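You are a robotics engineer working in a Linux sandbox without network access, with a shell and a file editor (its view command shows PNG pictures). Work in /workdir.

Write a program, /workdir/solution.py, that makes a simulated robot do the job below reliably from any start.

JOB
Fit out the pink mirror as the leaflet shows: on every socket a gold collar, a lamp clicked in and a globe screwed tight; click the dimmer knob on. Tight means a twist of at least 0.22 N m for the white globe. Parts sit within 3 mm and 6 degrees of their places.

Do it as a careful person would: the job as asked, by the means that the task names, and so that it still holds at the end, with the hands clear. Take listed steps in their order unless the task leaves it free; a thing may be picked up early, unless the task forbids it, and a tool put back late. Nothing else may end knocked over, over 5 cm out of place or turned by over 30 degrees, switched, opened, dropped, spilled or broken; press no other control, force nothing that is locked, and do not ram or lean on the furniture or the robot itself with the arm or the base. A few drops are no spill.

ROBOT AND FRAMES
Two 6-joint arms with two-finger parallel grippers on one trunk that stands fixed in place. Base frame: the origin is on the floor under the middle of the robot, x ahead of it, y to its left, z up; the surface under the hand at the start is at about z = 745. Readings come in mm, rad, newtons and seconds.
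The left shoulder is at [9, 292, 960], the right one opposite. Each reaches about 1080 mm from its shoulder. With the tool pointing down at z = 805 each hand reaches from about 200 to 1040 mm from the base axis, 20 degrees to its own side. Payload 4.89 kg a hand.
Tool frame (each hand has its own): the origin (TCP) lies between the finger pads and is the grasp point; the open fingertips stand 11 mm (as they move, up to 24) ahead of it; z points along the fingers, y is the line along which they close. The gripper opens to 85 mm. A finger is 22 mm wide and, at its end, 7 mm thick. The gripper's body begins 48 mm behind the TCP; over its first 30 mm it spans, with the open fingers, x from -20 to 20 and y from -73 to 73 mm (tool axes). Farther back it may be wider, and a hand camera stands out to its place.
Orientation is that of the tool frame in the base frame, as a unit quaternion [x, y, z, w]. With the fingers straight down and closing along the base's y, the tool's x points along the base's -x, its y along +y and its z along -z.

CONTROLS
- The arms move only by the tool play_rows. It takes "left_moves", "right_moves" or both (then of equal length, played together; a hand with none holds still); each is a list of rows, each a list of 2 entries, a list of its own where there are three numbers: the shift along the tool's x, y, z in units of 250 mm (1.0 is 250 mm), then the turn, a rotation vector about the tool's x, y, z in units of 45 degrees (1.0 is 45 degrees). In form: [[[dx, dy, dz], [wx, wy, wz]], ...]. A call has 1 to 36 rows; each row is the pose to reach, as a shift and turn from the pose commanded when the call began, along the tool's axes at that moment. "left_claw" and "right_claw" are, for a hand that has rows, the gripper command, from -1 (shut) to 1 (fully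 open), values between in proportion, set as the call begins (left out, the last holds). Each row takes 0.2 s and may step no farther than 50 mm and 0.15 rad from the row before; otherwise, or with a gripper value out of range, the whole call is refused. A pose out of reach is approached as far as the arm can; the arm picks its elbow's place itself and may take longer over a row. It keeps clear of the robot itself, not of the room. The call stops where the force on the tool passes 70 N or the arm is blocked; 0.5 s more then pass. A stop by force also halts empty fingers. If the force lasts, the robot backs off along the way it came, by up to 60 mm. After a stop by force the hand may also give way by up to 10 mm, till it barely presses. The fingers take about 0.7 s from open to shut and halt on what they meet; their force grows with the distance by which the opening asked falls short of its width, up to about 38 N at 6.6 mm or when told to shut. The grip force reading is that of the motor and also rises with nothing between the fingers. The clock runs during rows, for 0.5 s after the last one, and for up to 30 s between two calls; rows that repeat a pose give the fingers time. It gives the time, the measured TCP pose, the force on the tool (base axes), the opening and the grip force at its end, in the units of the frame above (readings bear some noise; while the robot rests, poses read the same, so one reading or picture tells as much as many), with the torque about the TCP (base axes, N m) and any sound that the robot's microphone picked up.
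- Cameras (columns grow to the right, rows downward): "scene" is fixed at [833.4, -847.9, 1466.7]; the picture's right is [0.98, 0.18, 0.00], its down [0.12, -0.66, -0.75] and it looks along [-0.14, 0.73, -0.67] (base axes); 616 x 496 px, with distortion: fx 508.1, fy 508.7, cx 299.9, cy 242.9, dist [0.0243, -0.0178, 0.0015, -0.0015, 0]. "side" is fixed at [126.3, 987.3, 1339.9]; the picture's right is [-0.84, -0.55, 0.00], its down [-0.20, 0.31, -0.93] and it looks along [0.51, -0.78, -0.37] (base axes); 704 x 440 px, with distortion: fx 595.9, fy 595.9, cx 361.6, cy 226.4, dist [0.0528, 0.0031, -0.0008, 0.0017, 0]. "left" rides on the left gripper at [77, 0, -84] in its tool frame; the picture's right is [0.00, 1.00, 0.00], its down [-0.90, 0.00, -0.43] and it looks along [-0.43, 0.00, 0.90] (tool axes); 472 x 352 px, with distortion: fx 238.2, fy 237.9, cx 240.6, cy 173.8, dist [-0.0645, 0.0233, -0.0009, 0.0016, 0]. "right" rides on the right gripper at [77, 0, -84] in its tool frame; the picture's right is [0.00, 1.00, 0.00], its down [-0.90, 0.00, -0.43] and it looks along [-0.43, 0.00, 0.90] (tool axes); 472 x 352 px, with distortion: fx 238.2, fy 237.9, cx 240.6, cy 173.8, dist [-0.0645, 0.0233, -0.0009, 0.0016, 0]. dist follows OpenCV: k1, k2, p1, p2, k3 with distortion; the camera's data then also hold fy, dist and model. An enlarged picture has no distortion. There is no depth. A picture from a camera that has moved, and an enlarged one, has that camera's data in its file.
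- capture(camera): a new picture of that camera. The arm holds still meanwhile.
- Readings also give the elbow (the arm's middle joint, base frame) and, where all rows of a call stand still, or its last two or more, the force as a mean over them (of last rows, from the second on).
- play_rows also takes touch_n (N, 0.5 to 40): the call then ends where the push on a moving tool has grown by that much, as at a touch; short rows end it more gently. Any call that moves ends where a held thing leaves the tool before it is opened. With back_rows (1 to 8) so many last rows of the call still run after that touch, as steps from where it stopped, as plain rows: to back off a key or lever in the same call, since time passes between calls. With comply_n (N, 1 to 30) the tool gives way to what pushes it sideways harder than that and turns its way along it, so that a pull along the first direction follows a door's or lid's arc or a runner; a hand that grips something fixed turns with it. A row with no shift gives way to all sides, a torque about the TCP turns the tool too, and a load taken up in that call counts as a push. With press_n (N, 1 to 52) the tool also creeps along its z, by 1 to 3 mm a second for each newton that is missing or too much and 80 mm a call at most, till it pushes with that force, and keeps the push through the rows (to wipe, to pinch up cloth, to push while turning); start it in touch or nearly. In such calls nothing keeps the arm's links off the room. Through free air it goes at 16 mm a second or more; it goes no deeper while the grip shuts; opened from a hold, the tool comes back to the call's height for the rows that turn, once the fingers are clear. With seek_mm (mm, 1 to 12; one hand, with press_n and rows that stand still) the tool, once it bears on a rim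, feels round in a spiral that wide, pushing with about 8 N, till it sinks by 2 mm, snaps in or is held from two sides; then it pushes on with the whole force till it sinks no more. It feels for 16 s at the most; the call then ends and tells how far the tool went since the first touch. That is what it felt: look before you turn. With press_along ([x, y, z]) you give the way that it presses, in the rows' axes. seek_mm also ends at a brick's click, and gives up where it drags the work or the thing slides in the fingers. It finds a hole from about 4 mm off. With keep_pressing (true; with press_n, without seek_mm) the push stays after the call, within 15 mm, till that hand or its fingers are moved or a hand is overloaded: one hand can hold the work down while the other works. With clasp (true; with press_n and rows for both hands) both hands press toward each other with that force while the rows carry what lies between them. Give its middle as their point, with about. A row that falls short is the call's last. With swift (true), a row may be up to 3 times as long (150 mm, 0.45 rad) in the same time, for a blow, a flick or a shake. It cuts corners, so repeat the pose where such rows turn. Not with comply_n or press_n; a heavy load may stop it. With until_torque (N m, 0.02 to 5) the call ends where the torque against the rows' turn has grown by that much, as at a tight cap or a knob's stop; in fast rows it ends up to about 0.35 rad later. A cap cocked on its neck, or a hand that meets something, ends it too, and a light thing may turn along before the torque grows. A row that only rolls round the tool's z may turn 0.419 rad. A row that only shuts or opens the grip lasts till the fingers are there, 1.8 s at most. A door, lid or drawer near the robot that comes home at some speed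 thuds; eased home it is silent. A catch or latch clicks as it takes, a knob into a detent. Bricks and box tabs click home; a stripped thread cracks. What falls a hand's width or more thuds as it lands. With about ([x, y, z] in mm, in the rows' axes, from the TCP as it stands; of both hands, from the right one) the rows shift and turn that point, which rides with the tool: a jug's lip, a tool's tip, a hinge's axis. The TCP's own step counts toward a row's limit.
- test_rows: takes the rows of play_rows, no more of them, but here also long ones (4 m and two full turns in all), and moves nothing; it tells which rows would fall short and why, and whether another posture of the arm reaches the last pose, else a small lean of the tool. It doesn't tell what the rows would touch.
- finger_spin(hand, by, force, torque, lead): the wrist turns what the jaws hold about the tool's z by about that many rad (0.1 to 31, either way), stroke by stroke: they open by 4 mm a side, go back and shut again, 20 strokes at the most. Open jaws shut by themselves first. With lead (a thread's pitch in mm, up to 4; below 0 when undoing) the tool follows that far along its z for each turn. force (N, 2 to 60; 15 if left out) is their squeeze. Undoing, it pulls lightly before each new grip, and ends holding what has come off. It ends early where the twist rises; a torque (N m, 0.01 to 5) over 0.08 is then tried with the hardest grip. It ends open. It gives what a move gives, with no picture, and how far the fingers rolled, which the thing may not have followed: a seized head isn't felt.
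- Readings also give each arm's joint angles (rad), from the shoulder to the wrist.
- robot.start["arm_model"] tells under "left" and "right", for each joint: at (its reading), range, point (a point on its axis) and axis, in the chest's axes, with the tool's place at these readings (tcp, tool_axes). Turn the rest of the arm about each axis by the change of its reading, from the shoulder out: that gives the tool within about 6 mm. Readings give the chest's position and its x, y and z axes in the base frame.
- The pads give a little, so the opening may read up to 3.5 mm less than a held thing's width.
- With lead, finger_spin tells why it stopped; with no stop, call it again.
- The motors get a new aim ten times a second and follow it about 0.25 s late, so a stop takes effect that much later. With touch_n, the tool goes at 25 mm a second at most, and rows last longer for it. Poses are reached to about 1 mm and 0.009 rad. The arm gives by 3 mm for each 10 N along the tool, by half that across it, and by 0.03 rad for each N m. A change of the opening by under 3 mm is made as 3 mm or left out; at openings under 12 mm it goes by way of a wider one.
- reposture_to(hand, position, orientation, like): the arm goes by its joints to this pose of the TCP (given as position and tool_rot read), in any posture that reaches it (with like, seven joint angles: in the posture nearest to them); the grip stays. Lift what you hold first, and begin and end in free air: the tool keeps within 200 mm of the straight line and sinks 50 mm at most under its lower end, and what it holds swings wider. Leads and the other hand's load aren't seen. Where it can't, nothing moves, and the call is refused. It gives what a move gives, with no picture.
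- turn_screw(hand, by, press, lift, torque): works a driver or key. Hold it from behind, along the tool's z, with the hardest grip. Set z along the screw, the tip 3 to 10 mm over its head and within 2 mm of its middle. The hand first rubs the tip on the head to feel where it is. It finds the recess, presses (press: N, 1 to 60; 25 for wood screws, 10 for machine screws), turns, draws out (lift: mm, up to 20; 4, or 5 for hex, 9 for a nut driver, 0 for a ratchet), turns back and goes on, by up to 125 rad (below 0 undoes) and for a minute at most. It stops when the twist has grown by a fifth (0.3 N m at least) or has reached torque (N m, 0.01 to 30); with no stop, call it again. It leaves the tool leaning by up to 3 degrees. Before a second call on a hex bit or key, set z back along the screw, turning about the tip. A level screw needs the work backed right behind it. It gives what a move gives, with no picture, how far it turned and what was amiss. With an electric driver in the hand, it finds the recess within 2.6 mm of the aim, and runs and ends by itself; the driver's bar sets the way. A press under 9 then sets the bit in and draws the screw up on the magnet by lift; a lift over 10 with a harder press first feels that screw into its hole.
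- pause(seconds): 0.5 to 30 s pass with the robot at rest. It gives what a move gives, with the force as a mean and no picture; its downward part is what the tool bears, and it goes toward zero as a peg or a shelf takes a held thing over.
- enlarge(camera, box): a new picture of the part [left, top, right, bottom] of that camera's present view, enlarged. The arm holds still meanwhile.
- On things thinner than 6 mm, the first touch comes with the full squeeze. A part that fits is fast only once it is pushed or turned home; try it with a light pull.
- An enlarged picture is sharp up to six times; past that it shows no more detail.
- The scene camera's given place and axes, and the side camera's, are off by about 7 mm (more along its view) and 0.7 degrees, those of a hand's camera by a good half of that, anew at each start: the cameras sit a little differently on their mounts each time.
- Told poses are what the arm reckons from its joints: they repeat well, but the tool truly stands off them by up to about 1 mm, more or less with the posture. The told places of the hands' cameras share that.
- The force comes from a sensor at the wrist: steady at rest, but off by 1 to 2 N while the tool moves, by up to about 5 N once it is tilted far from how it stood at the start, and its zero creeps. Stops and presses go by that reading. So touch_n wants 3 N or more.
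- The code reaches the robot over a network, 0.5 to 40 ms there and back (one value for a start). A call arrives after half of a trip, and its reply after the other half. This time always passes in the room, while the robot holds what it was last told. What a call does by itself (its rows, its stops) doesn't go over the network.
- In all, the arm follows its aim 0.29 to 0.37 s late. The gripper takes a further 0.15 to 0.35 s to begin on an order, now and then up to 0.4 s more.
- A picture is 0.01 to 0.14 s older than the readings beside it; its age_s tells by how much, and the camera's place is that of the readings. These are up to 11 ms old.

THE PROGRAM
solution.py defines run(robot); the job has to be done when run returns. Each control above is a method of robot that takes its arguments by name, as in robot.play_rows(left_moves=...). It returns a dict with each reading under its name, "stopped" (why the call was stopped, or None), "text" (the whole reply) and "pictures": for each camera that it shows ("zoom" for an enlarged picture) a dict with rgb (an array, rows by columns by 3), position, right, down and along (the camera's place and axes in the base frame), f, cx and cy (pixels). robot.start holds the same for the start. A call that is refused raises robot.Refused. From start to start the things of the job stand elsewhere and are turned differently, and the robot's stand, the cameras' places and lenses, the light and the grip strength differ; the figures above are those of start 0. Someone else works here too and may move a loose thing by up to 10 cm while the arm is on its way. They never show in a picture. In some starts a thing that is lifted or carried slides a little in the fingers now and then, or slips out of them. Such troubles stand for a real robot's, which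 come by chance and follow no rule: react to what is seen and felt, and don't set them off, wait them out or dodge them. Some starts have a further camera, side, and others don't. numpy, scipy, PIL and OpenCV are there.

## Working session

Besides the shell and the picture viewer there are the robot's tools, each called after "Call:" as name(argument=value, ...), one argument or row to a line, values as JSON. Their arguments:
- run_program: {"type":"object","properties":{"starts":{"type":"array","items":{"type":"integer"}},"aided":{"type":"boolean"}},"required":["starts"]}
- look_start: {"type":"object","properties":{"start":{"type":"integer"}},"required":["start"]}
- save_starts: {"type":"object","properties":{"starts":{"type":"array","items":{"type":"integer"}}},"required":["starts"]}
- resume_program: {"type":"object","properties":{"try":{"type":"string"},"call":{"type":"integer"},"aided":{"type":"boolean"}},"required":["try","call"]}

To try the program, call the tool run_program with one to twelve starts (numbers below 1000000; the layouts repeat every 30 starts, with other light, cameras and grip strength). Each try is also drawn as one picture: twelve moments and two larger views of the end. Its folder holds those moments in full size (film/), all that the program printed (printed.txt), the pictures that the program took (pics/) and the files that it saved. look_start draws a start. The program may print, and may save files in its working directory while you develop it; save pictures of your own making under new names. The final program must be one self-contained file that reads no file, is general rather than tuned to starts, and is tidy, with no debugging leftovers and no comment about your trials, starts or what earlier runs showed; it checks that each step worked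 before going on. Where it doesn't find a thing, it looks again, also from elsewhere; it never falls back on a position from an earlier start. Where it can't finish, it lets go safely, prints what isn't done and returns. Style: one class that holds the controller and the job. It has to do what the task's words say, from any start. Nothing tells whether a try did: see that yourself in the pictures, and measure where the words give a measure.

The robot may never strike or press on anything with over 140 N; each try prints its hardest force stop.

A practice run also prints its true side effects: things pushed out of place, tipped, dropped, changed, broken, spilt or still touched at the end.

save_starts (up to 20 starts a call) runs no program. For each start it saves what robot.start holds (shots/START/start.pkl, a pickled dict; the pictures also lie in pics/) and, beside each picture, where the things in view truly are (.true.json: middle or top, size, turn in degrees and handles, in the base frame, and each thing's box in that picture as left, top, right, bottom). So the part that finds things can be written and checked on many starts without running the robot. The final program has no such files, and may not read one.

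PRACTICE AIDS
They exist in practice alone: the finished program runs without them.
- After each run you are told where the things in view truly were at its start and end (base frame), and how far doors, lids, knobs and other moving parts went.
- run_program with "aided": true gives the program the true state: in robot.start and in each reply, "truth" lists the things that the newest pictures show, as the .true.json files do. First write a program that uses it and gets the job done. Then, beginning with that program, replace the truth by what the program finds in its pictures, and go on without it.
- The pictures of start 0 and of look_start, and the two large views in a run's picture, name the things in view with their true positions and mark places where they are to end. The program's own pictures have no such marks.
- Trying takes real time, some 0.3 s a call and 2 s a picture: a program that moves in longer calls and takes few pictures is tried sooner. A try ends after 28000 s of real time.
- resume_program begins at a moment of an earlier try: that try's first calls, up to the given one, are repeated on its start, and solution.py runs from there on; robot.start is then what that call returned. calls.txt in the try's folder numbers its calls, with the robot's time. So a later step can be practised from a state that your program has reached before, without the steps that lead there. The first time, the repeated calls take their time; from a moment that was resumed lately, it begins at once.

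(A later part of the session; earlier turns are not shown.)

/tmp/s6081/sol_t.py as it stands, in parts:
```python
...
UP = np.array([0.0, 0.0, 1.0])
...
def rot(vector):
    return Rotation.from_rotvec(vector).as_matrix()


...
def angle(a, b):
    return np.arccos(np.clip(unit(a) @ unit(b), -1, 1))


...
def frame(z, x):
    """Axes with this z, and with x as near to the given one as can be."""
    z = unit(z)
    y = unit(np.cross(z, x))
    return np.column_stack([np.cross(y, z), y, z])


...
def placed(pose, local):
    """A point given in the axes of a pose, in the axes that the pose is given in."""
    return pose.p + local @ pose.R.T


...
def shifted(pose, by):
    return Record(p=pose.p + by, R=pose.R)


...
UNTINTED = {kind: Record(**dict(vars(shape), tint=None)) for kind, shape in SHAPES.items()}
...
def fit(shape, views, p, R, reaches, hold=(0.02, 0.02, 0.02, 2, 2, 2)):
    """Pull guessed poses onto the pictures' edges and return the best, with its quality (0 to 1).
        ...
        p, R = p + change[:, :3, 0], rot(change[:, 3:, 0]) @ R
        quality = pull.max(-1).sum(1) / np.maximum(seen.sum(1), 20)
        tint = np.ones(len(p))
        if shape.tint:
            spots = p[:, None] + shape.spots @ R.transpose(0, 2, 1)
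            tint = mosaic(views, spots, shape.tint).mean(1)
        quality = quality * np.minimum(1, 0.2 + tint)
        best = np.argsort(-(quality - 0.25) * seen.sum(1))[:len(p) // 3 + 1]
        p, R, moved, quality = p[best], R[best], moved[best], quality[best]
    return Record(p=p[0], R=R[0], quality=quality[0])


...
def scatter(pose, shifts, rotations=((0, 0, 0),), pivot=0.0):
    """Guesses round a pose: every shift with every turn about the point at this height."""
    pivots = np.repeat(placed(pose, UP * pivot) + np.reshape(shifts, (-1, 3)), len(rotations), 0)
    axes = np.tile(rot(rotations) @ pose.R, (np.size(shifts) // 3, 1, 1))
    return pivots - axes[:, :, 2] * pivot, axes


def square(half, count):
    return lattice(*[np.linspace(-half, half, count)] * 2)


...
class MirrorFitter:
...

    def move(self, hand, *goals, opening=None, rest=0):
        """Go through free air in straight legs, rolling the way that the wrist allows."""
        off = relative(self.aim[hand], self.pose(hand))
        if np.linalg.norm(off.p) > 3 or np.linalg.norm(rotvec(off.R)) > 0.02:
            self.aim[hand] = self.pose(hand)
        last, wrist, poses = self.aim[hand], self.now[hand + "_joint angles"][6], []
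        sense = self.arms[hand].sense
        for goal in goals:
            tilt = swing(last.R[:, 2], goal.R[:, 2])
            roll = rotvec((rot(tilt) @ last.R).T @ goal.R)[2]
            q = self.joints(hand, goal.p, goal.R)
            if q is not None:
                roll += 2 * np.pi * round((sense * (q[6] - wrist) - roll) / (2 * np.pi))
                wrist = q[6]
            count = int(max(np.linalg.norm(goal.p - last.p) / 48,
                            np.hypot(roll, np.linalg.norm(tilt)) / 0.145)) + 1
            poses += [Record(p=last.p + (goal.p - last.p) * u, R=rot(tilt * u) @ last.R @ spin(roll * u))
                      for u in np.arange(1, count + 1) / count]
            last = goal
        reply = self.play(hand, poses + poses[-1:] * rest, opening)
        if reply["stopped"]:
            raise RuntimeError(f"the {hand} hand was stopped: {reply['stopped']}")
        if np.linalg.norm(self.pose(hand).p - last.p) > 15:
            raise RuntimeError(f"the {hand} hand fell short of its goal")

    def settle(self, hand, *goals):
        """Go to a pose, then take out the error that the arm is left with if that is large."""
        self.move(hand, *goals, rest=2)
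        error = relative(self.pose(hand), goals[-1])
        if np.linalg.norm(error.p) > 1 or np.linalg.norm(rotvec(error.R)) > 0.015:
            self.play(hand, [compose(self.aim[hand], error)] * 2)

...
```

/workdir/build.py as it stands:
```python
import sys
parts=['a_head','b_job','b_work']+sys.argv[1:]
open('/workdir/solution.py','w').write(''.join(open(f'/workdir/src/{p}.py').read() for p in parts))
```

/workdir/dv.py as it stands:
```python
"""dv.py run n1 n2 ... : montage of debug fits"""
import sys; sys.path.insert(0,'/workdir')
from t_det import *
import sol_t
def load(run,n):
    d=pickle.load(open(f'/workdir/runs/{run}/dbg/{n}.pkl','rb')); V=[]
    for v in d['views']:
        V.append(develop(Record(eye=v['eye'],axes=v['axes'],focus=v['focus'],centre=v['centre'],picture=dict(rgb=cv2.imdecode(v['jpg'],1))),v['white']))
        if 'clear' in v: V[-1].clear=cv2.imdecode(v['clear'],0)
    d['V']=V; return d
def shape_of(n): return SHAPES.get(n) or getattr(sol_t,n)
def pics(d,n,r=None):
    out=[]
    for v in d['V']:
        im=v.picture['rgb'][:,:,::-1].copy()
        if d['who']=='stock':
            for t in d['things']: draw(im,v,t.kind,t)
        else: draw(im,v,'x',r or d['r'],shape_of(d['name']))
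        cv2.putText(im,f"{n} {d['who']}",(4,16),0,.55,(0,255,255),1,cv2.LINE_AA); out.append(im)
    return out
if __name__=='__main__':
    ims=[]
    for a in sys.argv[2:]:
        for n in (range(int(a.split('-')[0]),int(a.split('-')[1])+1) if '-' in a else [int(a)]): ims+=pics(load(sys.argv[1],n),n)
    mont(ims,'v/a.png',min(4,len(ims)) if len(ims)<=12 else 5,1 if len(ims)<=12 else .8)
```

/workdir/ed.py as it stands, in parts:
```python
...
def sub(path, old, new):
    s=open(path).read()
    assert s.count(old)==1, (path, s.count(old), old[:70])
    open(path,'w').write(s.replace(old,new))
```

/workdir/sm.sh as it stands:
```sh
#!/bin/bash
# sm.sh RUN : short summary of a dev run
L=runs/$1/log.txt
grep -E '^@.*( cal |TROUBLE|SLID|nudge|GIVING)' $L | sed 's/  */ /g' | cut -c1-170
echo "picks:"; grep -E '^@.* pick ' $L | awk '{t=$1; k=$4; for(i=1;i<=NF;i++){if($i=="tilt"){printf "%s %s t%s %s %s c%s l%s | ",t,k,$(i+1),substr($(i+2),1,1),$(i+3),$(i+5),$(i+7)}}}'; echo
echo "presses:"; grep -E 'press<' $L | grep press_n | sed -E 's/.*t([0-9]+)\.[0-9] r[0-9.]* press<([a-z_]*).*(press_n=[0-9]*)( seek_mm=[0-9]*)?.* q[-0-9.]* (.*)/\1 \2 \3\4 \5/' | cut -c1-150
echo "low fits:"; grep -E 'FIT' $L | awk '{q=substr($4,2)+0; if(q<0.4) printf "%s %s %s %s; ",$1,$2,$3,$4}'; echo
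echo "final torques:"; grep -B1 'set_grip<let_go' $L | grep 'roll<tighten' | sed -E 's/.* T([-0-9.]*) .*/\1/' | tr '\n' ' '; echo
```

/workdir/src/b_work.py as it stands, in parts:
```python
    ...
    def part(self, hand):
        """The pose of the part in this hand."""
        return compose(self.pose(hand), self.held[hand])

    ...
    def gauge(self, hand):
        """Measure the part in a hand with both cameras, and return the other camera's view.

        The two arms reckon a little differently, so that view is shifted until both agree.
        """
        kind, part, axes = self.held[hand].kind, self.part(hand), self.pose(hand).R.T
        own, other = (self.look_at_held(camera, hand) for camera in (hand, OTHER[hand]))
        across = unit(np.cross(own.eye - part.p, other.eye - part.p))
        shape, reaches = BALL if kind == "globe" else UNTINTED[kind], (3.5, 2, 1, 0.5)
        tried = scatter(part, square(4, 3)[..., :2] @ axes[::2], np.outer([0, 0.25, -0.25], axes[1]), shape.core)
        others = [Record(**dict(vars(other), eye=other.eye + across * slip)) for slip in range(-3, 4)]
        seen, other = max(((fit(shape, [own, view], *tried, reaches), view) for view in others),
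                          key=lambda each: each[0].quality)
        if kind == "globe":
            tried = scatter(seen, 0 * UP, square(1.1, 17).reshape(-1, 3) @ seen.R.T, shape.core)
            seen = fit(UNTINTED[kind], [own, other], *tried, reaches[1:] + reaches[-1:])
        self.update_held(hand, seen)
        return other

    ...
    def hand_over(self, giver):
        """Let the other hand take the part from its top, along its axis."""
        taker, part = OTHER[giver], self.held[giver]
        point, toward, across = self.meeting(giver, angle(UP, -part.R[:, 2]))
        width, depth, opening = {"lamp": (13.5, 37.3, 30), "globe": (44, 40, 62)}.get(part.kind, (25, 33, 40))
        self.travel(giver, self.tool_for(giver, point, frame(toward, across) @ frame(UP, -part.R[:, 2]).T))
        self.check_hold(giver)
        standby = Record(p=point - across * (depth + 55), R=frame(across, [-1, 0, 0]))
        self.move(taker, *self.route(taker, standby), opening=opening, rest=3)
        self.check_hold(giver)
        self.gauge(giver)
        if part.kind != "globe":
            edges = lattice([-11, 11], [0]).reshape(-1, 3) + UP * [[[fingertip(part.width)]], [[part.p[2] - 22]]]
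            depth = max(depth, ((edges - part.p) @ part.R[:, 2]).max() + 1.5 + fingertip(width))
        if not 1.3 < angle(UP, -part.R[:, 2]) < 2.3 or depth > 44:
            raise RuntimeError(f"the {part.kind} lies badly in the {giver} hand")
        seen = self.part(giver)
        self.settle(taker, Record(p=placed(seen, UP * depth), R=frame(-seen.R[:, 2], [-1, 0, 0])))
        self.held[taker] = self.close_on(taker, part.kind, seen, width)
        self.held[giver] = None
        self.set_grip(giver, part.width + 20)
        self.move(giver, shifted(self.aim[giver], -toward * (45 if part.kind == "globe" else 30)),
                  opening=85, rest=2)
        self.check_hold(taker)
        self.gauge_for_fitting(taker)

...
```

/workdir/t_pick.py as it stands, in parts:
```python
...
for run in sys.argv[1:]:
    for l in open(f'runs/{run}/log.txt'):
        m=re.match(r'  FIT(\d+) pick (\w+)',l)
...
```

```bash
cd /workdir && cat > /tmp/t6.py <<'E'
import sys; sys.path.insert(0,'/workdir')
from dv import *
import re, inspect
exec(inspect.getsource(sol_t.fit).replace("p, R, moved, quality = p[best]","score=((quality-.25)*seen.sum(1))[best]; p, R, moved, quality = p[best]").replace("quality=quality[0])","quality=quality[0],score=score[0])"))
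items=[]
for run in ['021_start63','022_start37']:
  for n in re.findall(r'FIT(\d+) (?:see_held|gauge) globe',open(f'runs/{run}/log.txt').read()):
    d=load(run,int(n)); items.append((run,int(n),d))
sh=UNTINTED['globe']
for run,n,d in items:
    P=np.reshape(d['p'],(-1,3)); R=np.reshape(d['R'],(-1,3,3)); k=len(P)//2
    start=Record(p=P[k],R=R[k]); out=[]; ref=None
    for gain,reaches in ((8,(3,2,2)),(4,(3,2,2)),(1,(3,2,2)),(4,(3,2,1.2)),(1,(3,2,1.2))):
        V=[Record(**dict(vars(v),edges=v.edges*gain)) for v in d['V']]
        g=square(1.1,17).reshape(-1,3)
        r=fit(sh,V,*scatter(start,0*UP,g@start.R.T,sh.core),reaches)
        if ref is None: ref=r
        far=g[[angle((rot(x@start.R.T)@start.R)[:,2],r.R[:,2])>.55 for x in g]]
        r2=fit(sh,V,*scatter(start,0*UP,far@start.R.T,sh.core),reaches)
        out.append('g%d q%.2f s%3.0f a%4.1f / s%3.0f a%2.0f'%(gain,r.quality,r.score,np.degrees(angle(r.R[:,2],ref.R[:,2])),r2.score,np.degrees(angle(r2.R[:,2],ref.R[:,2]))))
    print(run[:3],'%3d'%n,' | '.join(out))
E
python3 /tmp/t6.py
```

```text
021  92 g8 q0.84 s 84 a 0.0 / s 55 a56 | g4 q0.83 s 82 a 0.1 / s 54 a57 | g1 q0.79 s 77 a 0.1 / s 48 a52 | g4 q0.72 s 66 a 0.3 / s 44 a38 | g1 q0.67 s 60 a 0.3 / s 38 a40
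021  98 g8 q0.84 s 82 a 0.0 / s 56 a56 | g4 q0.83 s 81 a 0.0 / s 54 a45 | g1 q0.79 s 76 a 0.2 / s 49 a43 | g4 q0.71 s 65 a 0.3 / s 44 a56 | g1 q0.68 s 60 a 0.5 / s 39 a40
021 104 g8 q0.83 s 75 a 0.0 / s 48 a45 | g4 q0.80 s 72 a 0.1 / s 47 a36 | g1 q0.73 s 62 a 0.2 / s 42 a47 | g4 q0.71 s 59 a 0.4 / s 41 a36 | g1 q0.63 s 49 a 3.5 / s 31 a54
021 105 g8 q0.86 s 85 a 0.0 / s 54 a37 | g4 q0.84 s 82 a 0.2 / s 52 a44 | g1 q0.76 s 71 a 0.3 / s 45 a44 | g4 q0.72 s 66 a 0.5 / s 44 a42 | g1 q0.67 s 59 a 0.1 / s 37 a44
021 111 g8 q0.84 s 75 a 0.0 / s 50 a56 | g4 q0.81 s 71 a 0.2 / s 47 a57 | g1 q0.73 s 60 a 0.3 / s 42 a56 | g4 q0.73 s 61 a 0.2 / s 42 a47 | g1 q0.65 s 51 a 0.3 / s 34 a46
021 112 g8 q0.83 s 82 a 0.0 / s 51 a38 | g4 q0.80 s 78 a 0.2 / s 49 a41 | g1 q0.71 s 66 a 0.5 / s 40 a44 | g4 q0.71 s 65 a 0.2 / s 41 a41 | g1 q0.64 s 55 a 0.4 / s 32 a42
021 118 g8 q0.84 s 75 a 0.0 / s 51 a48 | g4 q0.81 s 71 a 0.2 / s 48 a50 | g1 q0.74 s 62 a 0.1 / s 43 a51 | g4 q0.70 s 58 a 0.1 / s 39 a34 | g1 q0.65 s 51 a 0.2 / s 33 a41
021 119 g8 q0.87 s 87 a 0.0 / s 59 a32 | g4 q0.85 s 84 a 0.2 / s 56 a43 | g1 q0.80 s 76 a 0.5 / s 49 a42 | g4 q0.75 s 70 a 0.5 / s 50 a32 | g1 q0.70 s 63 a 0.6 / s 43 a42
021 125 g8 q0.81 s 68 a 0.0 / s 48 a33 | g4 q0.79 s 65 a 0.1 / s 44 a42 | g1 q0.72 s 57 a 0.1 / s 38 a34 | g4 q0.68 s 51 a 0.2 / s 35 a34 | g1 q0.61 s 43 a 0.3 / s 31 a34
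021 126 g8 q0.85 s 85 a 0.0 / s 55 a38 | g4 q0.83 s 83 a 0.5 / s 54 a39 | g1 q0.76 s 72 a 0.3 / s 46 a42 | g4 q0.73 s 67 a 0.2 / s 47 a39 | g1 q0.66 s 57 a 0.3 / s 39 a44
022  87 g8 q0.89 s 91 a 0.0 / s 53 a54 | g4 q0.88 s 89 a 0.1 / s 49 a58 | g1 q0.80 s 79 a 0.2 / s 42 a59 | g4 q0.79 s 76 a 0.1 / s 41 a55 | g1 q0.72 s 67 a 0.1 / s 34 a52
022  93 g8 q0.76 s 66 a 0.0 / s 47 a42 | g4 q0.76 s 65 a 4.3 / s 46 a41 | g1 q0.69 s 57 a 1.2 / s 38 a42 | g4 q0.63 s 48 a 4.8 / s 35 a40 | g1 q0.56 s 39 a 4.6 / s 27 a51
022  96 g8 q0.74 s 64 a 0.0 / s 47 a54 | g4 q0.72 s 62 a 0.5 / s 44 a54 | g1 q0.65 s 53 a 1.2 / s 41 a54 | g4 q0.60 s 46 a 0.9 / s 39 a54 | g1 q0.54 s 37 a 1.3 / s 34 a54
022  97 g8 q0.89 s 88 a 0.0 / s 53 a47 | g4 q0.87 s 85 a 0.1 / s 49 a48 | g1 q0.78 s 74 a 0.1 / s 40 a46 | g4 q0.79 s 74 a 0.4 / s 43 a45 | g1 q0.70 s 63 a 0.3 / s 34 a47
022 103 g8 q0.83 s 74 a 0.0 / s 50 a51 | g4 q0.80 s 71 a 0.1 / s 47 a52 | g1 q0.71 s 59 a 0.1 / s 39 a53 | g4 q0.70 s 58 a 0.2 / s 37 a51 | g1 q0.62 s 48 a 0.1 / s 31 a44
022 104 g8 q0.80 s 79 a 0.0 / s 49 a36 | g4 q0.77 s 73 a 0.3 / s 46 a37 | g1 q0.67 s 59 a 0.5 / s 34 a43 | g4 q0.66 s 58 a 0.3 / s 36 a48 | g1 q0.57 s 45 a 0.5 / s 28 a44
022 110 g8 q0.79 s 69 a 0.0 / s 48 a51 | g4 q0.76 s 66 a 0.1 / s 45 a46 | g1 q0.69 s 56 a 0.3 / s 39 a50 | g4 q0.63 s 48 a 3.6 / s 35 a42 | g1 q0.57 s 42 a 3.6 / s 30 a57
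022 113 g8 q0.78 s 68 a 0.0 / s 49 a50 | g4 q0.75 s 65 a 0.1 / s 46 a43 | g1 q0.68 s 56 a 0.3 / s 39 a51 | g4 q0.62 s 48 a 0.2 / s 36 a51 | g1 q0.57 s 42 a 0.4 / s 30 a41
022 114 g8 q0.80 s 78 a 0.0 / s 55 a42 | g4 q0.77 s 74 a 0.5 / s 47 a42 | g1 q0.68 s 60 a 0.2 / s 38 a36 | g4 q0.67 s 59 a 0.8 / s 38 a42 | g1 q0.59 s 47 a 0.6 / s 30 a44
022 120 g8 q0.78 s 68 a 0.0 / s 48 a41 | g4 q0.76 s 65 a 0.1 / s 47 a48 | g1 q0.70 s 57 a 0.3 / s 40 a49 | g4 q0.64 s 50 a 0.1 / s 37 a27 | g1 q0.59 s 44 a 0.2 / s 29 a28
022 121 g8 q0.82 s 80 a 0.0 / s 50 a40 | g4 q0.78 s 75 a 0.3 / s 47 a41 | g1 q0.68 s 61 a 0.8 / s 38 a43 | g4 q0.66 s 58 a 0.0 / s 39 a41 | g1 q0.57 s 45 a 0.2 / s 29 a47
022 127 g8 q0.80 s 63 a 0.0 / s 50 a44 | g4 q0.78 s 61 a 0.2 / s 45 a43 | g1 q0.70 s 52 a 0.6 / s 40 a50 | g4 q0.65 s 46 a 0.7 / s 36 a44 | g1 q0.58 s 38 a 1.0 / s 27 a47
022 128 g8 q0.77 s 73 a 0.0 / s 51 a39 | g4 q0.75 s 70 a 0.4 / s 46 a39 | g1 q0.67 s 59 a 0.6 / s 33 a39 | g4 q0.64 s 55 a 1.1 / s 37 a39 | g1 q0.55 s 42 a 0.8 / s 26 a38
```

```bash
cd /workdir && grep -h "settle<hand_over" runs/02[012]*/log.txt | sed -E 's/.*(F\[[^]]*\]).*/\1/' | python3 -c "
import sys,numpy as np
F=np.array([eval(l[1:]) for l in sys.stdin]); print(np.sort(np.linalg.norm(F,axis=1)).round(1))"
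cat > /tmp/e.py <<'E'
from ed import *
sub(W,'''            tried = scatter(seen, 0 * UP, square(1.1, 17).reshape(-1, 3) @ seen.R.T, shape.core)
            seen = fit(UNTINTED[kind], [own, other], *tried, reaches[1:] + reaches[-1:])
''','''            ball = shifted(part, placed(seen, UP * shape.core) - placed(part, UP * shape.core))
            tried = scatter(ball, 0 * UP, square(1.1, 17).reshape(-1, 3) @ ball.R.T, shape.core)
            seen = fit(UNTINTED[kind], [own, other], *tried, (3, 2, 2, 2))
''')
sub(W,'''        if not 1.3 < angle(UP, -part.R[:, 2]) < 2.3 or depth > 44:
            raise RuntimeError(f"the {part.kind} lies badly in the {giver} hand")
        seen = self.part(giver)
        self.settle(taker, Record(p=placed(seen, UP * depth), R=frame(-seen.R[:, 2], [-1, 0, 0])))
''','''        seen = self.part(giver)
        if not 1.3 < angle(UP, -part.R[:, 2]) < 2.3 or depth > 44 or angle(-seen.R[:, 2], across) > 0.45:
            raise RuntimeError(f"the {part.kind} lies badly in the {giver} hand")
        self.settle(taker, Record(p=placed(seen, UP * depth), R=frame(-seen.R[:, 2], [-1, 0, 0])), touch_n=8)
''')
sub(J,'''    def move(self, hand, *goals, opening=None, rest=0):''','''    def move(self, hand, *goals, opening=None, rest=0, **options):''')
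sub(J,'''poses + poses[-1:] * rest, opening)
        if reply["stopped"]:''','''poses + poses[-1:] * rest, opening, **options)
        if reply["stopped"]:''')
sub(J,'''    def settle(self, hand, *goals):''','''    def settle(self, hand, *goals, **options):''')
sub(J,'''        self.move(hand, *goals, rest=2)
        error''','''        self.move(hand, *goals, rest=2, **options)
        error''')
E
python3 /tmp/e.py 2>&1 || (cp /tmp/e.py e_tmp.py; python3 e_tmp.py; rm e_tmp.py); grep -n "touch_n=8" src/b_work.py; cat ed.py; sed -n 1,200p t_mock.py
```

```text
[ 1.5  1.9  2.   2.1  2.1  2.1  2.2  2.2  2.3  2.3  2.3  2.4  2.4  2.4
  2.4  2.5  2.6  2.6  2.6  2.7  2.7  2.7  2.7  2.8  2.8  2.9  2.9  3.
  3.   3.1  3.4  3.4  3.4  3.5  3.6  3.7  3.7  3.8  3.8  3.9  4.   4.7
  4.9  5.   6.7 20.5 34.5]
301:        self.settle(taker, Record(p=placed(seen, UP * depth), R=frame(-seen.R[:, 2], [-1, 0, 0])), touch_n=8)
H,J,W,D='src/a_head.py','src/b_job.py','src/b_work.py','src/dev.py'
def sub(path, old, new):
    s=open(path).read()
    assert s.count(old)==1, (path, s.count(old), old[:70])
    open(path,'w').write(s.replace(old,new))
"""t_mock.py first last [move]: kinematic dry run of the whole job (no physics, no vision)"""
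from t_det import *
import sol_t, t_park, collections, copy, io, contextlib
KIND={'gold collar':'collar','yellow lamp capsule':'lamp','white globe':'globe'}
def mk(kind,core,axis):
    R=frame(axis,[.3,.8,.1]); return Record(kind=kind,core=np.array(core,float),R=R,p=np.array(core,float)-R[:,2]*SHAPES[kind].core,quality=.6,failures=0)
sol_t.closure=lambda *a:1
def ffit(shape,views,p,R,*a): return Record(p=np.reshape(p,(-1,3)).mean(0),R=np.reshape(R,(-1,3,3))[0],quality=.7)
class Mock(MirrorFitter):
    def __init__(s,i,seed,move):
        st=pickle.load(open(f'shots/{i%30}/start.pkl','rb')); super().__init__(Record(start=st,Refused=KeyError)); s.rng=rng=np.random.default_rng(seed); s.rows=0; s.bad=collections.Counter(); s.gap=(999,); s.count=collections.Counter()
        pic=st['pictures']['scene']; s.find_mat([develop(place_camera(pic,np.zeros(6)),table_colour(pic))]); t_park.j=s; s.matok=abs(s.mat.half[0]-162)<8 and abs(s.mat.half[1]-385)<25
        T=truth(i%30); m=[t for t in T if 'mirror' in t['name']][0]
        s.mirror=Record(p=np.r_[m['centre'][:2],s.level],R=spin(np.radians(m['yaw']+90)),half=np.array([112.5,145]))
        s.world=[]
        s.mat=Record(p=s.mat.p if i%30 in(2,7,9) else s.mirror.p+[20,0,0],R=np.eye(3),half=np.array([162.,380]))
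        for x in (-113,-51):
            for y in (199,271,343): s.world.append(mk('holder',placed(s.mat,np.array([x,y,10.])),UP)); s.world[-1].R=s.mat.R
        for t in T:
            if t['name'] in KIND: s.add(KIND[t['name']],np.array(t['centre']),t['tilt']<30,move)
        for kind,n,c in (('lamp',6,(-80,260)),('globe',6,(60,-330)),('knob',1,(-110,-320))):
            while sum(t.kind==kind for t in s.world)<n: s.add(kind,placed(s.mat,np.r_[c,0.]),kind=='knob',1,130)
    def add(s,kind,c,up,move,far=100):
        for k in range(300):
            d=heading(s.rng.uniform(0,7))*(far*np.sqrt(s.rng.uniform())*(s.rng.uniform()<move or k>0)); p=c+d; fl=s.floor(p)
            if kind=='lamp' and up and (k or d.any()): up=False
            tilt,_,h=[q for q in SHAPES[kind].poses if (q[0]==0)==up or kind=='collar'][0]
            t=mk(kind,np.r_[p[:2],fl+h],spin(s.rng.uniform(0,7))@rot([0,np.radians(tilt),0])@UP); body=placed(t,SKINS[kind][::9])
            s.things=[o for o in s.world if not(up and kind=='lamp' and o.kind=='holder')]
            if (s.relief(t)(body,1)<=body[:,2]+1.5).all() and not s.in_leaflet(body,2).any() and not within(p,s.mirror): break
        s.things=[]; s.world.append(t)
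    def call(s,control,**a):
        h='left' if 'left_moves' in a else 'right'; o=OTHER[h]; rows=a[h+'_moves']; assert len(rows)<=36; last=s.aim[h]; q6=s.now[h+'_joint angles'][6]
        who=[]; fr=sys._getframe(1)
        while fr.f_code.co_name not in('fit_one','work'):
            if fr.f_code.co_name not in('play','move','slide','travel','attempt'): who.append(fr.f_code.co_name)
            fr=fr.f_back
        full=' '.join(who); who='<'.join(who[:2]); oc=t_park.caps(o,s.pose(o).p,s.pose(o).R); s.rows+=len(rows)+2.5
        if h+'_claw' in a: s.now[h+'_width']=max((a[h+'_claw']+1)*42.5,s.stop_at if a[h+'_claw']<0.1 and who.startswith(('set_grip<close_on','set_grip<regrip')) else 0)
        for n,(d,w) in enumerate(rows):
            P=compose(s.aim[h],Record(p=np.array(d)*250,R=rot(np.array(w)*np.pi/4))); st=relative(last,P); w=rotvec(st.R)
            if np.linalg.norm(st.p)>50 or np.linalg.norm(w)>(0.419 if np.linalg.norm(w[:2])<1e-6 else 0.15): s.bad['step '+who]+=1
            q=s.joints(h,P.p,P.R)
            if q is None: s.bad[('reach-end ' if n==len(rows)-1 else 'reach ')+who]+=1
            else:
                if abs(q[6]-q6)>2: s.bad['wrap '+who]+=1
                q6=q[6]; s.now[h+'_joint angles']=q
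                if oc is not None and (n%3==0 or n==len(rows)-1) and not any(k in full for k in('hand_over','show','park hover')):
                    s.gap=min(s.gap,(round(t_park.gap(t_park.caps(h,P.p,P.R),oc)),who,h,tuple(P.p.round().astype(int).tolist())))
            pts=placed(P,hand_outline(round(s.width(h)),round(s.width(h))))
            if s.in_leaflet(pts[pts[:,2]<s.level+270],2).any(): s.bad['leaflet '+who]+=1; os.environ.get('V') and print('leaf',who,n,len(rows),relative(s.mat,P).p,P.R[:,0].round(1),P.R[:,2].round(1),((pts[s.in_leaflet(pts,2)]-P.p)@P.R)[:1],file=sys.stderr)
            if s.held[h]: pts=np.vstack([pts,placed(compose(P,s.held[h]),SKINS[s.held[h].kind][::30])])
            if pts[:,2].min()<s.level+95 and not any(k in who for k in('lower','press','roll','regrip','let_go','touch','pull','nudge','set_down')):
                keep=s.things; s.things=[t for t in s.world if t is not s.target]; hh=s.relief(Record(core=P.p))(pts,0); s.things=keep
                if (hh>pts[:,2]+.5).any(): s.bad['hit '+who]+=1
            last=P
        s.now[h+'_position']=last.p; s.now[h+'_tool_rot']=Rotation.from_matrix(last.R).as_quat()
        return {'stopped':None,'text':'heard: snap',h+'_wrist_force':[0,0,0],h+'_torque':[0,0,0]}
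    stop_at=0; target=None
    def look(s,*a): s.count['pics']+=1; return None
    def find_mat(s,v):
        if v[0] is not None and s.mat is None: super().find_mat(v)
    def find_mirror(s,v): pass
    def adjust_camera(s,*a): pass
    def prepare(s):
        for h in HANDS: s.move(h,Record(p=np.array([430,230*SIDE[h],s.level+330]),R=frame([np.sin(.26),0,-np.cos(.26)],[-1,0,0])),opening=85)
        for h in HANDS: s.calibrate(h)
        for h,c in s.patches(): s.scan(h,c)
    def feel(s,h,goal,step=5):
        shift=goal-s.pose(h).p; who=sys._getframe(1).f_code.co_name; k={'touch_level':18/32,'set_down':45/52}.get(who,1); s.slide(h,shift*k,step); return k<1
    def take_stock(s,views,centre,half):
        seen=[copy.copy(t) for t in s.world if apart(t.core,centre)<half*.8]; w=[t for t in s.world if apart(t.core,centre)<half*.8]
        for t,r in zip(seen,w): t.real=r; t.failures=max([o.failures for o in s.things if apart(o.core,t.core)<5]+[0])
        s.things=seen+[o for o in s.things if apart(o.core,centre)>half*.8]; return seen
    def close_on(s,h,kind,pose,width): s.stop_at=width; r=super().close_on(h,kind,pose,width); s.stop_at=44; return r
    def pick(s,g):
        s.target=g.thing.real; s.count[g.thing.kind[0]+'-'+(g.use if g.place is not None else 'shift')]+=1
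        if g.cost>CLASH: s.bad['clash %s %s'%(g.thing.kind,g.thing.core.round())]+=1
        super().pick(g); s.world=[t for t in s.world if t is not g.thing.real]
    def nudge(s,h,t):
        r=super().nudge(h,t); s.count['nudge']+=r; t.real.p,t.real.core=t.p,t.core; return r
    def set_down(s,h):
        super().set_down(h); t=s.things[-1]; up=t.R[2,2]>.7; tilt,_,hh=[q for q in SHAPES[t.kind].poses if (q[0]==0)==(up and t.kind!='lamp')][0]
        s.world.append(mk(t.kind,np.r_[t.core[:2],s.floor(t.core)+hh],spin(bearing(t.R[:,2]))@rot([0,np.radians(tilt),0])@UP))
    def gauge(s,*a): return None
    def has_slid(s,*a): return False
    def find_blade(s,h,v): s.held[h].R=s.held[h].R@spin(s.rng.uniform(0,7)); return s.rng.uniform()<.5
    def lower(s,h,step): s.feel(h,s.pose(h).p-UP*(s.short_of_home(h)-5*(s.held[h].kind=='globe')),step); return 0
    def press(s,*a,**k): return True
    def screw_tight(s,h,place,m): s.strokes=0; super().screw_tight(h,place,m)
    def roll(s,h,by,step,rest=0,**o):
        r=super().roll(h,by,step,rest); s.strokes+='until_torque' in o; r['stopped']=s.strokes>3 and 'until_torque' in o; return r
    def tighten(s,h): return True
    def pull_mirror(s,far):
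        s.count['pull']+=1; s.pulling=-s.outward(s.hand_for(s.post(far).p),s.post(far).p)*20; super().pull_mirror(far)
    def relocate_mirror(s,h): s.mirror.p=s.mirror.p+s.pulling; s.pulling=0; super().relocate_mirror(h)
    pulling=0
    def attempt(s,step,*a):
        if s.mishaps>5: return True
        if s.mishaps==5 and step==s.fit_one: print('left',[(t.kind,(t.core-s.mat.p).round(),t.core.round()) for t in s.world if t.kind==a[0]])
        return super().attempt(step,*a)
if __name__=='__main__':
    a,b=map(int,sys.argv[1:3]); move=float(sys.argv[3]) if len(sys.argv)>3 else 0
    for i in range(a,b):
        t0=time.time(); j=Mock(i,i,move); sol_t.fit=ffit; out=io.StringIO()
        with contextlib.redirect_stdout(out): j.work()
        print(i,'t%.0f'%(j.rows*.2),'gap',j.gap if j.gap[0]<60 else j.gap[0],{k:v for k,v in j.count.items() if 'shift' in k or k in('nudge','pull')},dict(j.bad),{k:v for k,v in collections.Counter(out.getvalue().splitlines()).items() if 'fitted out' not in k},flush=True)
```

```bash
cd /workdir && python3 t_mock.py 5 7 && python3 build.py dev d_full
```

```text
5 t928 gap 129 {} {} {}
6 t920 gap 269 {} {} {}
```

Call:
run_program(
  starts=[66],
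)

```text
start 66: the program ran to its end; ended at 1358 s after 834 calls; force stops 0; side effects: none; picture: runs/023_start66/film.png
truly, at the start (base frame, mm): pink vanity mirror middle [705.0, -90.0, 779.0], turned -90.0 degrees; gold collar middle [830.0, 255.0, 758.0], turned -90.0 degrees; gold collar middle [830.0, 183.0, 758.0], turned -90.0 degrees; gold collar middle [830.0, 111.0, 758.0], turned -90.0 degrees; gold collar middle [899.0, 196.0, 755.0], turned 35.0 degrees; gold collar middle [742.0, 273.0, 758.0], turned -118.0 degrees; gold collar middle [756.0, 111.0, 758.0], turned -90.0 degrees; yellow lamp capsule middle [893.0, 254.0, 758.0], turned -18.0 degrees; white globe middle [810.0, -290.0, 781.0], turned -90.0 degrees; yellow lamp capsule middle [759.0, 209.0, 761.0], turned 41.0 degrees; white globe middle [922.0, -344.0, 766.0], turned -87.0 degrees; yellow lamp capsule middle [753.0, 170.0, 761.0], turned -132.0 degrees; white globe middle [860.0, -491.0, 766.0], turned 168.0 degrees; yellow lamp capsule middle [622.0, 217.0, 761.0], turned -65.0 degrees; white globe middle [725.0, -290.0, 781.0], turned -90.0 degrees; yellow lamp capsule middle [635.0, 263.0, 761.0], turned 2.0 degrees
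truly, at the end (base frame, mm): pink vanity mirror middle [707.0, -90.0, 779.0], turned -90.0 degrees; gold collar middle [706.0, -205.0, 788.0], turned -119.0 degrees; gold collar middle [707.0, 24.0, 788.0], turned -106.0 degrees; gold collar middle [786.0, 25.0, 788.0], turned -104.0 degrees; gold collar middle [629.0, -205.0, 788.0], turned -12.0 degrees; gold collar middle [629.0, 25.0, 788.0], turned -139.0 degrees; gold collar middle [785.0, -205.0, 788.0], turned -104.0 degrees; yellow lamp capsule middle [785.0, 25.0, 814.0], turned 93.0 degrees; white globe middle [785.0, -205.0, 820.0], turned -54.0 degrees; yellow lamp capsule middle [707.0, -205.0, 814.0], turned -90.0 degrees; white globe middle [629.0, -205.0, 820.0], turned 55.0 degrees; yellow lamp capsule middle [707.0, 25.0, 814.0], turned -93.0 degrees; white globe middle [707.0, -205.0, 820.0], turned 179.0 degrees; yellow lamp capsule middle [629.0, -205.0, 814.0], turned 91.0 degrees; white globe middle [785.0, 25.0, 820.0], turned -119.0 degrees; yellow lamp capsule middle [629.0, 25.0, 814.0], turned -89.0 degrees
Mishap: the left hand did not get the lamp
Mishap: the lamp is no longer there
The mirror is fitted out.
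sim 1357.8 real 1927 mishaps 2
```

```bash
cd /workdir && ./sm.sh 023_start66
```

```text
@t29 r29 cal left [-0.1 6.7 3.5] [ 0.3 -0.1 0.1] 754.1 [704.4 -91.9 754.1] -0.3739910466984143
@t54 r53 cal right [-2.3 -2.8 0.5] [-0.4 -0.2 -0.1] 753.4000000000001 [705.5 -90. 753.4] -0.07308788529886694
@t444 r627 TROUBLE RuntimeError the left hand did not get the lamp
@t454 r639 TROUBLE RuntimeError the lamp is no longer there
@t795 r1112 SLID
@t809 r1130 SLID
@t824 r1150 SLID
@t1344 r1900 SLID
picks:
@t103 collar t0 r fit c-0.3 l0 | @t132 collar t0 l fit c-0.3 l0 | @t154 collar t0 l fit c-0.3 l0 | @t177 collar t0 l fit c-0.3 l0 | @t202 collar t0 l fit c-0.3 l0 | @t227 collar t15 l shift c6.2 l0 | @t250 collar t0 l fit c-0.3 l0 | @t277 lamp t93 l pass c0.9 l0 | @t336 lamp t119 l pass c1.5 l12 | @t385 lamp t93 r pass c4.2 l0 | @t434 lamp t93 l pass c0.3 l0 | @t462 lamp t93 l pass c0.4 l0 | @t519 lamp t93 r shift c3.8 l0 | @t543 lamp t93 r pass c-0.2 l0 | @t599 lamp t93 r shift c3.9 l0 | @t629 lamp t93 l pass c0.1 l0 | @t685 globe t0 r fit c-0.3 l0 | @t771 globe t0 r fit c-0.2 l0 | @t900 globe t77 r pass c0.8 l12 | @t997 globe t75 r pass c1.3 l12 | @t1101 globe t78 r pass c1.1 l12 | @t1204 globe t80 r shift c8.5 l12 | @t1228 globe t79 l pass c1.2 l12 | @t1332 knob t0 r fit c-0.3 l0 | 
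presses:
318 click_in press_n=25  ['heard: snap']
374 click_in press_n=25  ['heard: snap']
424 click_in press_n=25  ['heard: snap']
509 click_in press_n=25  ['heard: snap']
583 click_in press_n=25  ['heard: snap']
669 click_in press_n=25  
676 click_in press_n=32 seek_mm=3 row 12 (right hand): it sank and bears again, or is held from tw ['the right tool went since the first touch: [-0.6,
1350 click_in press_n=25  ['heard: snap']
low fits:

final torques:
0.37 0.36 0.41 0.39 0.39 0.39 
```

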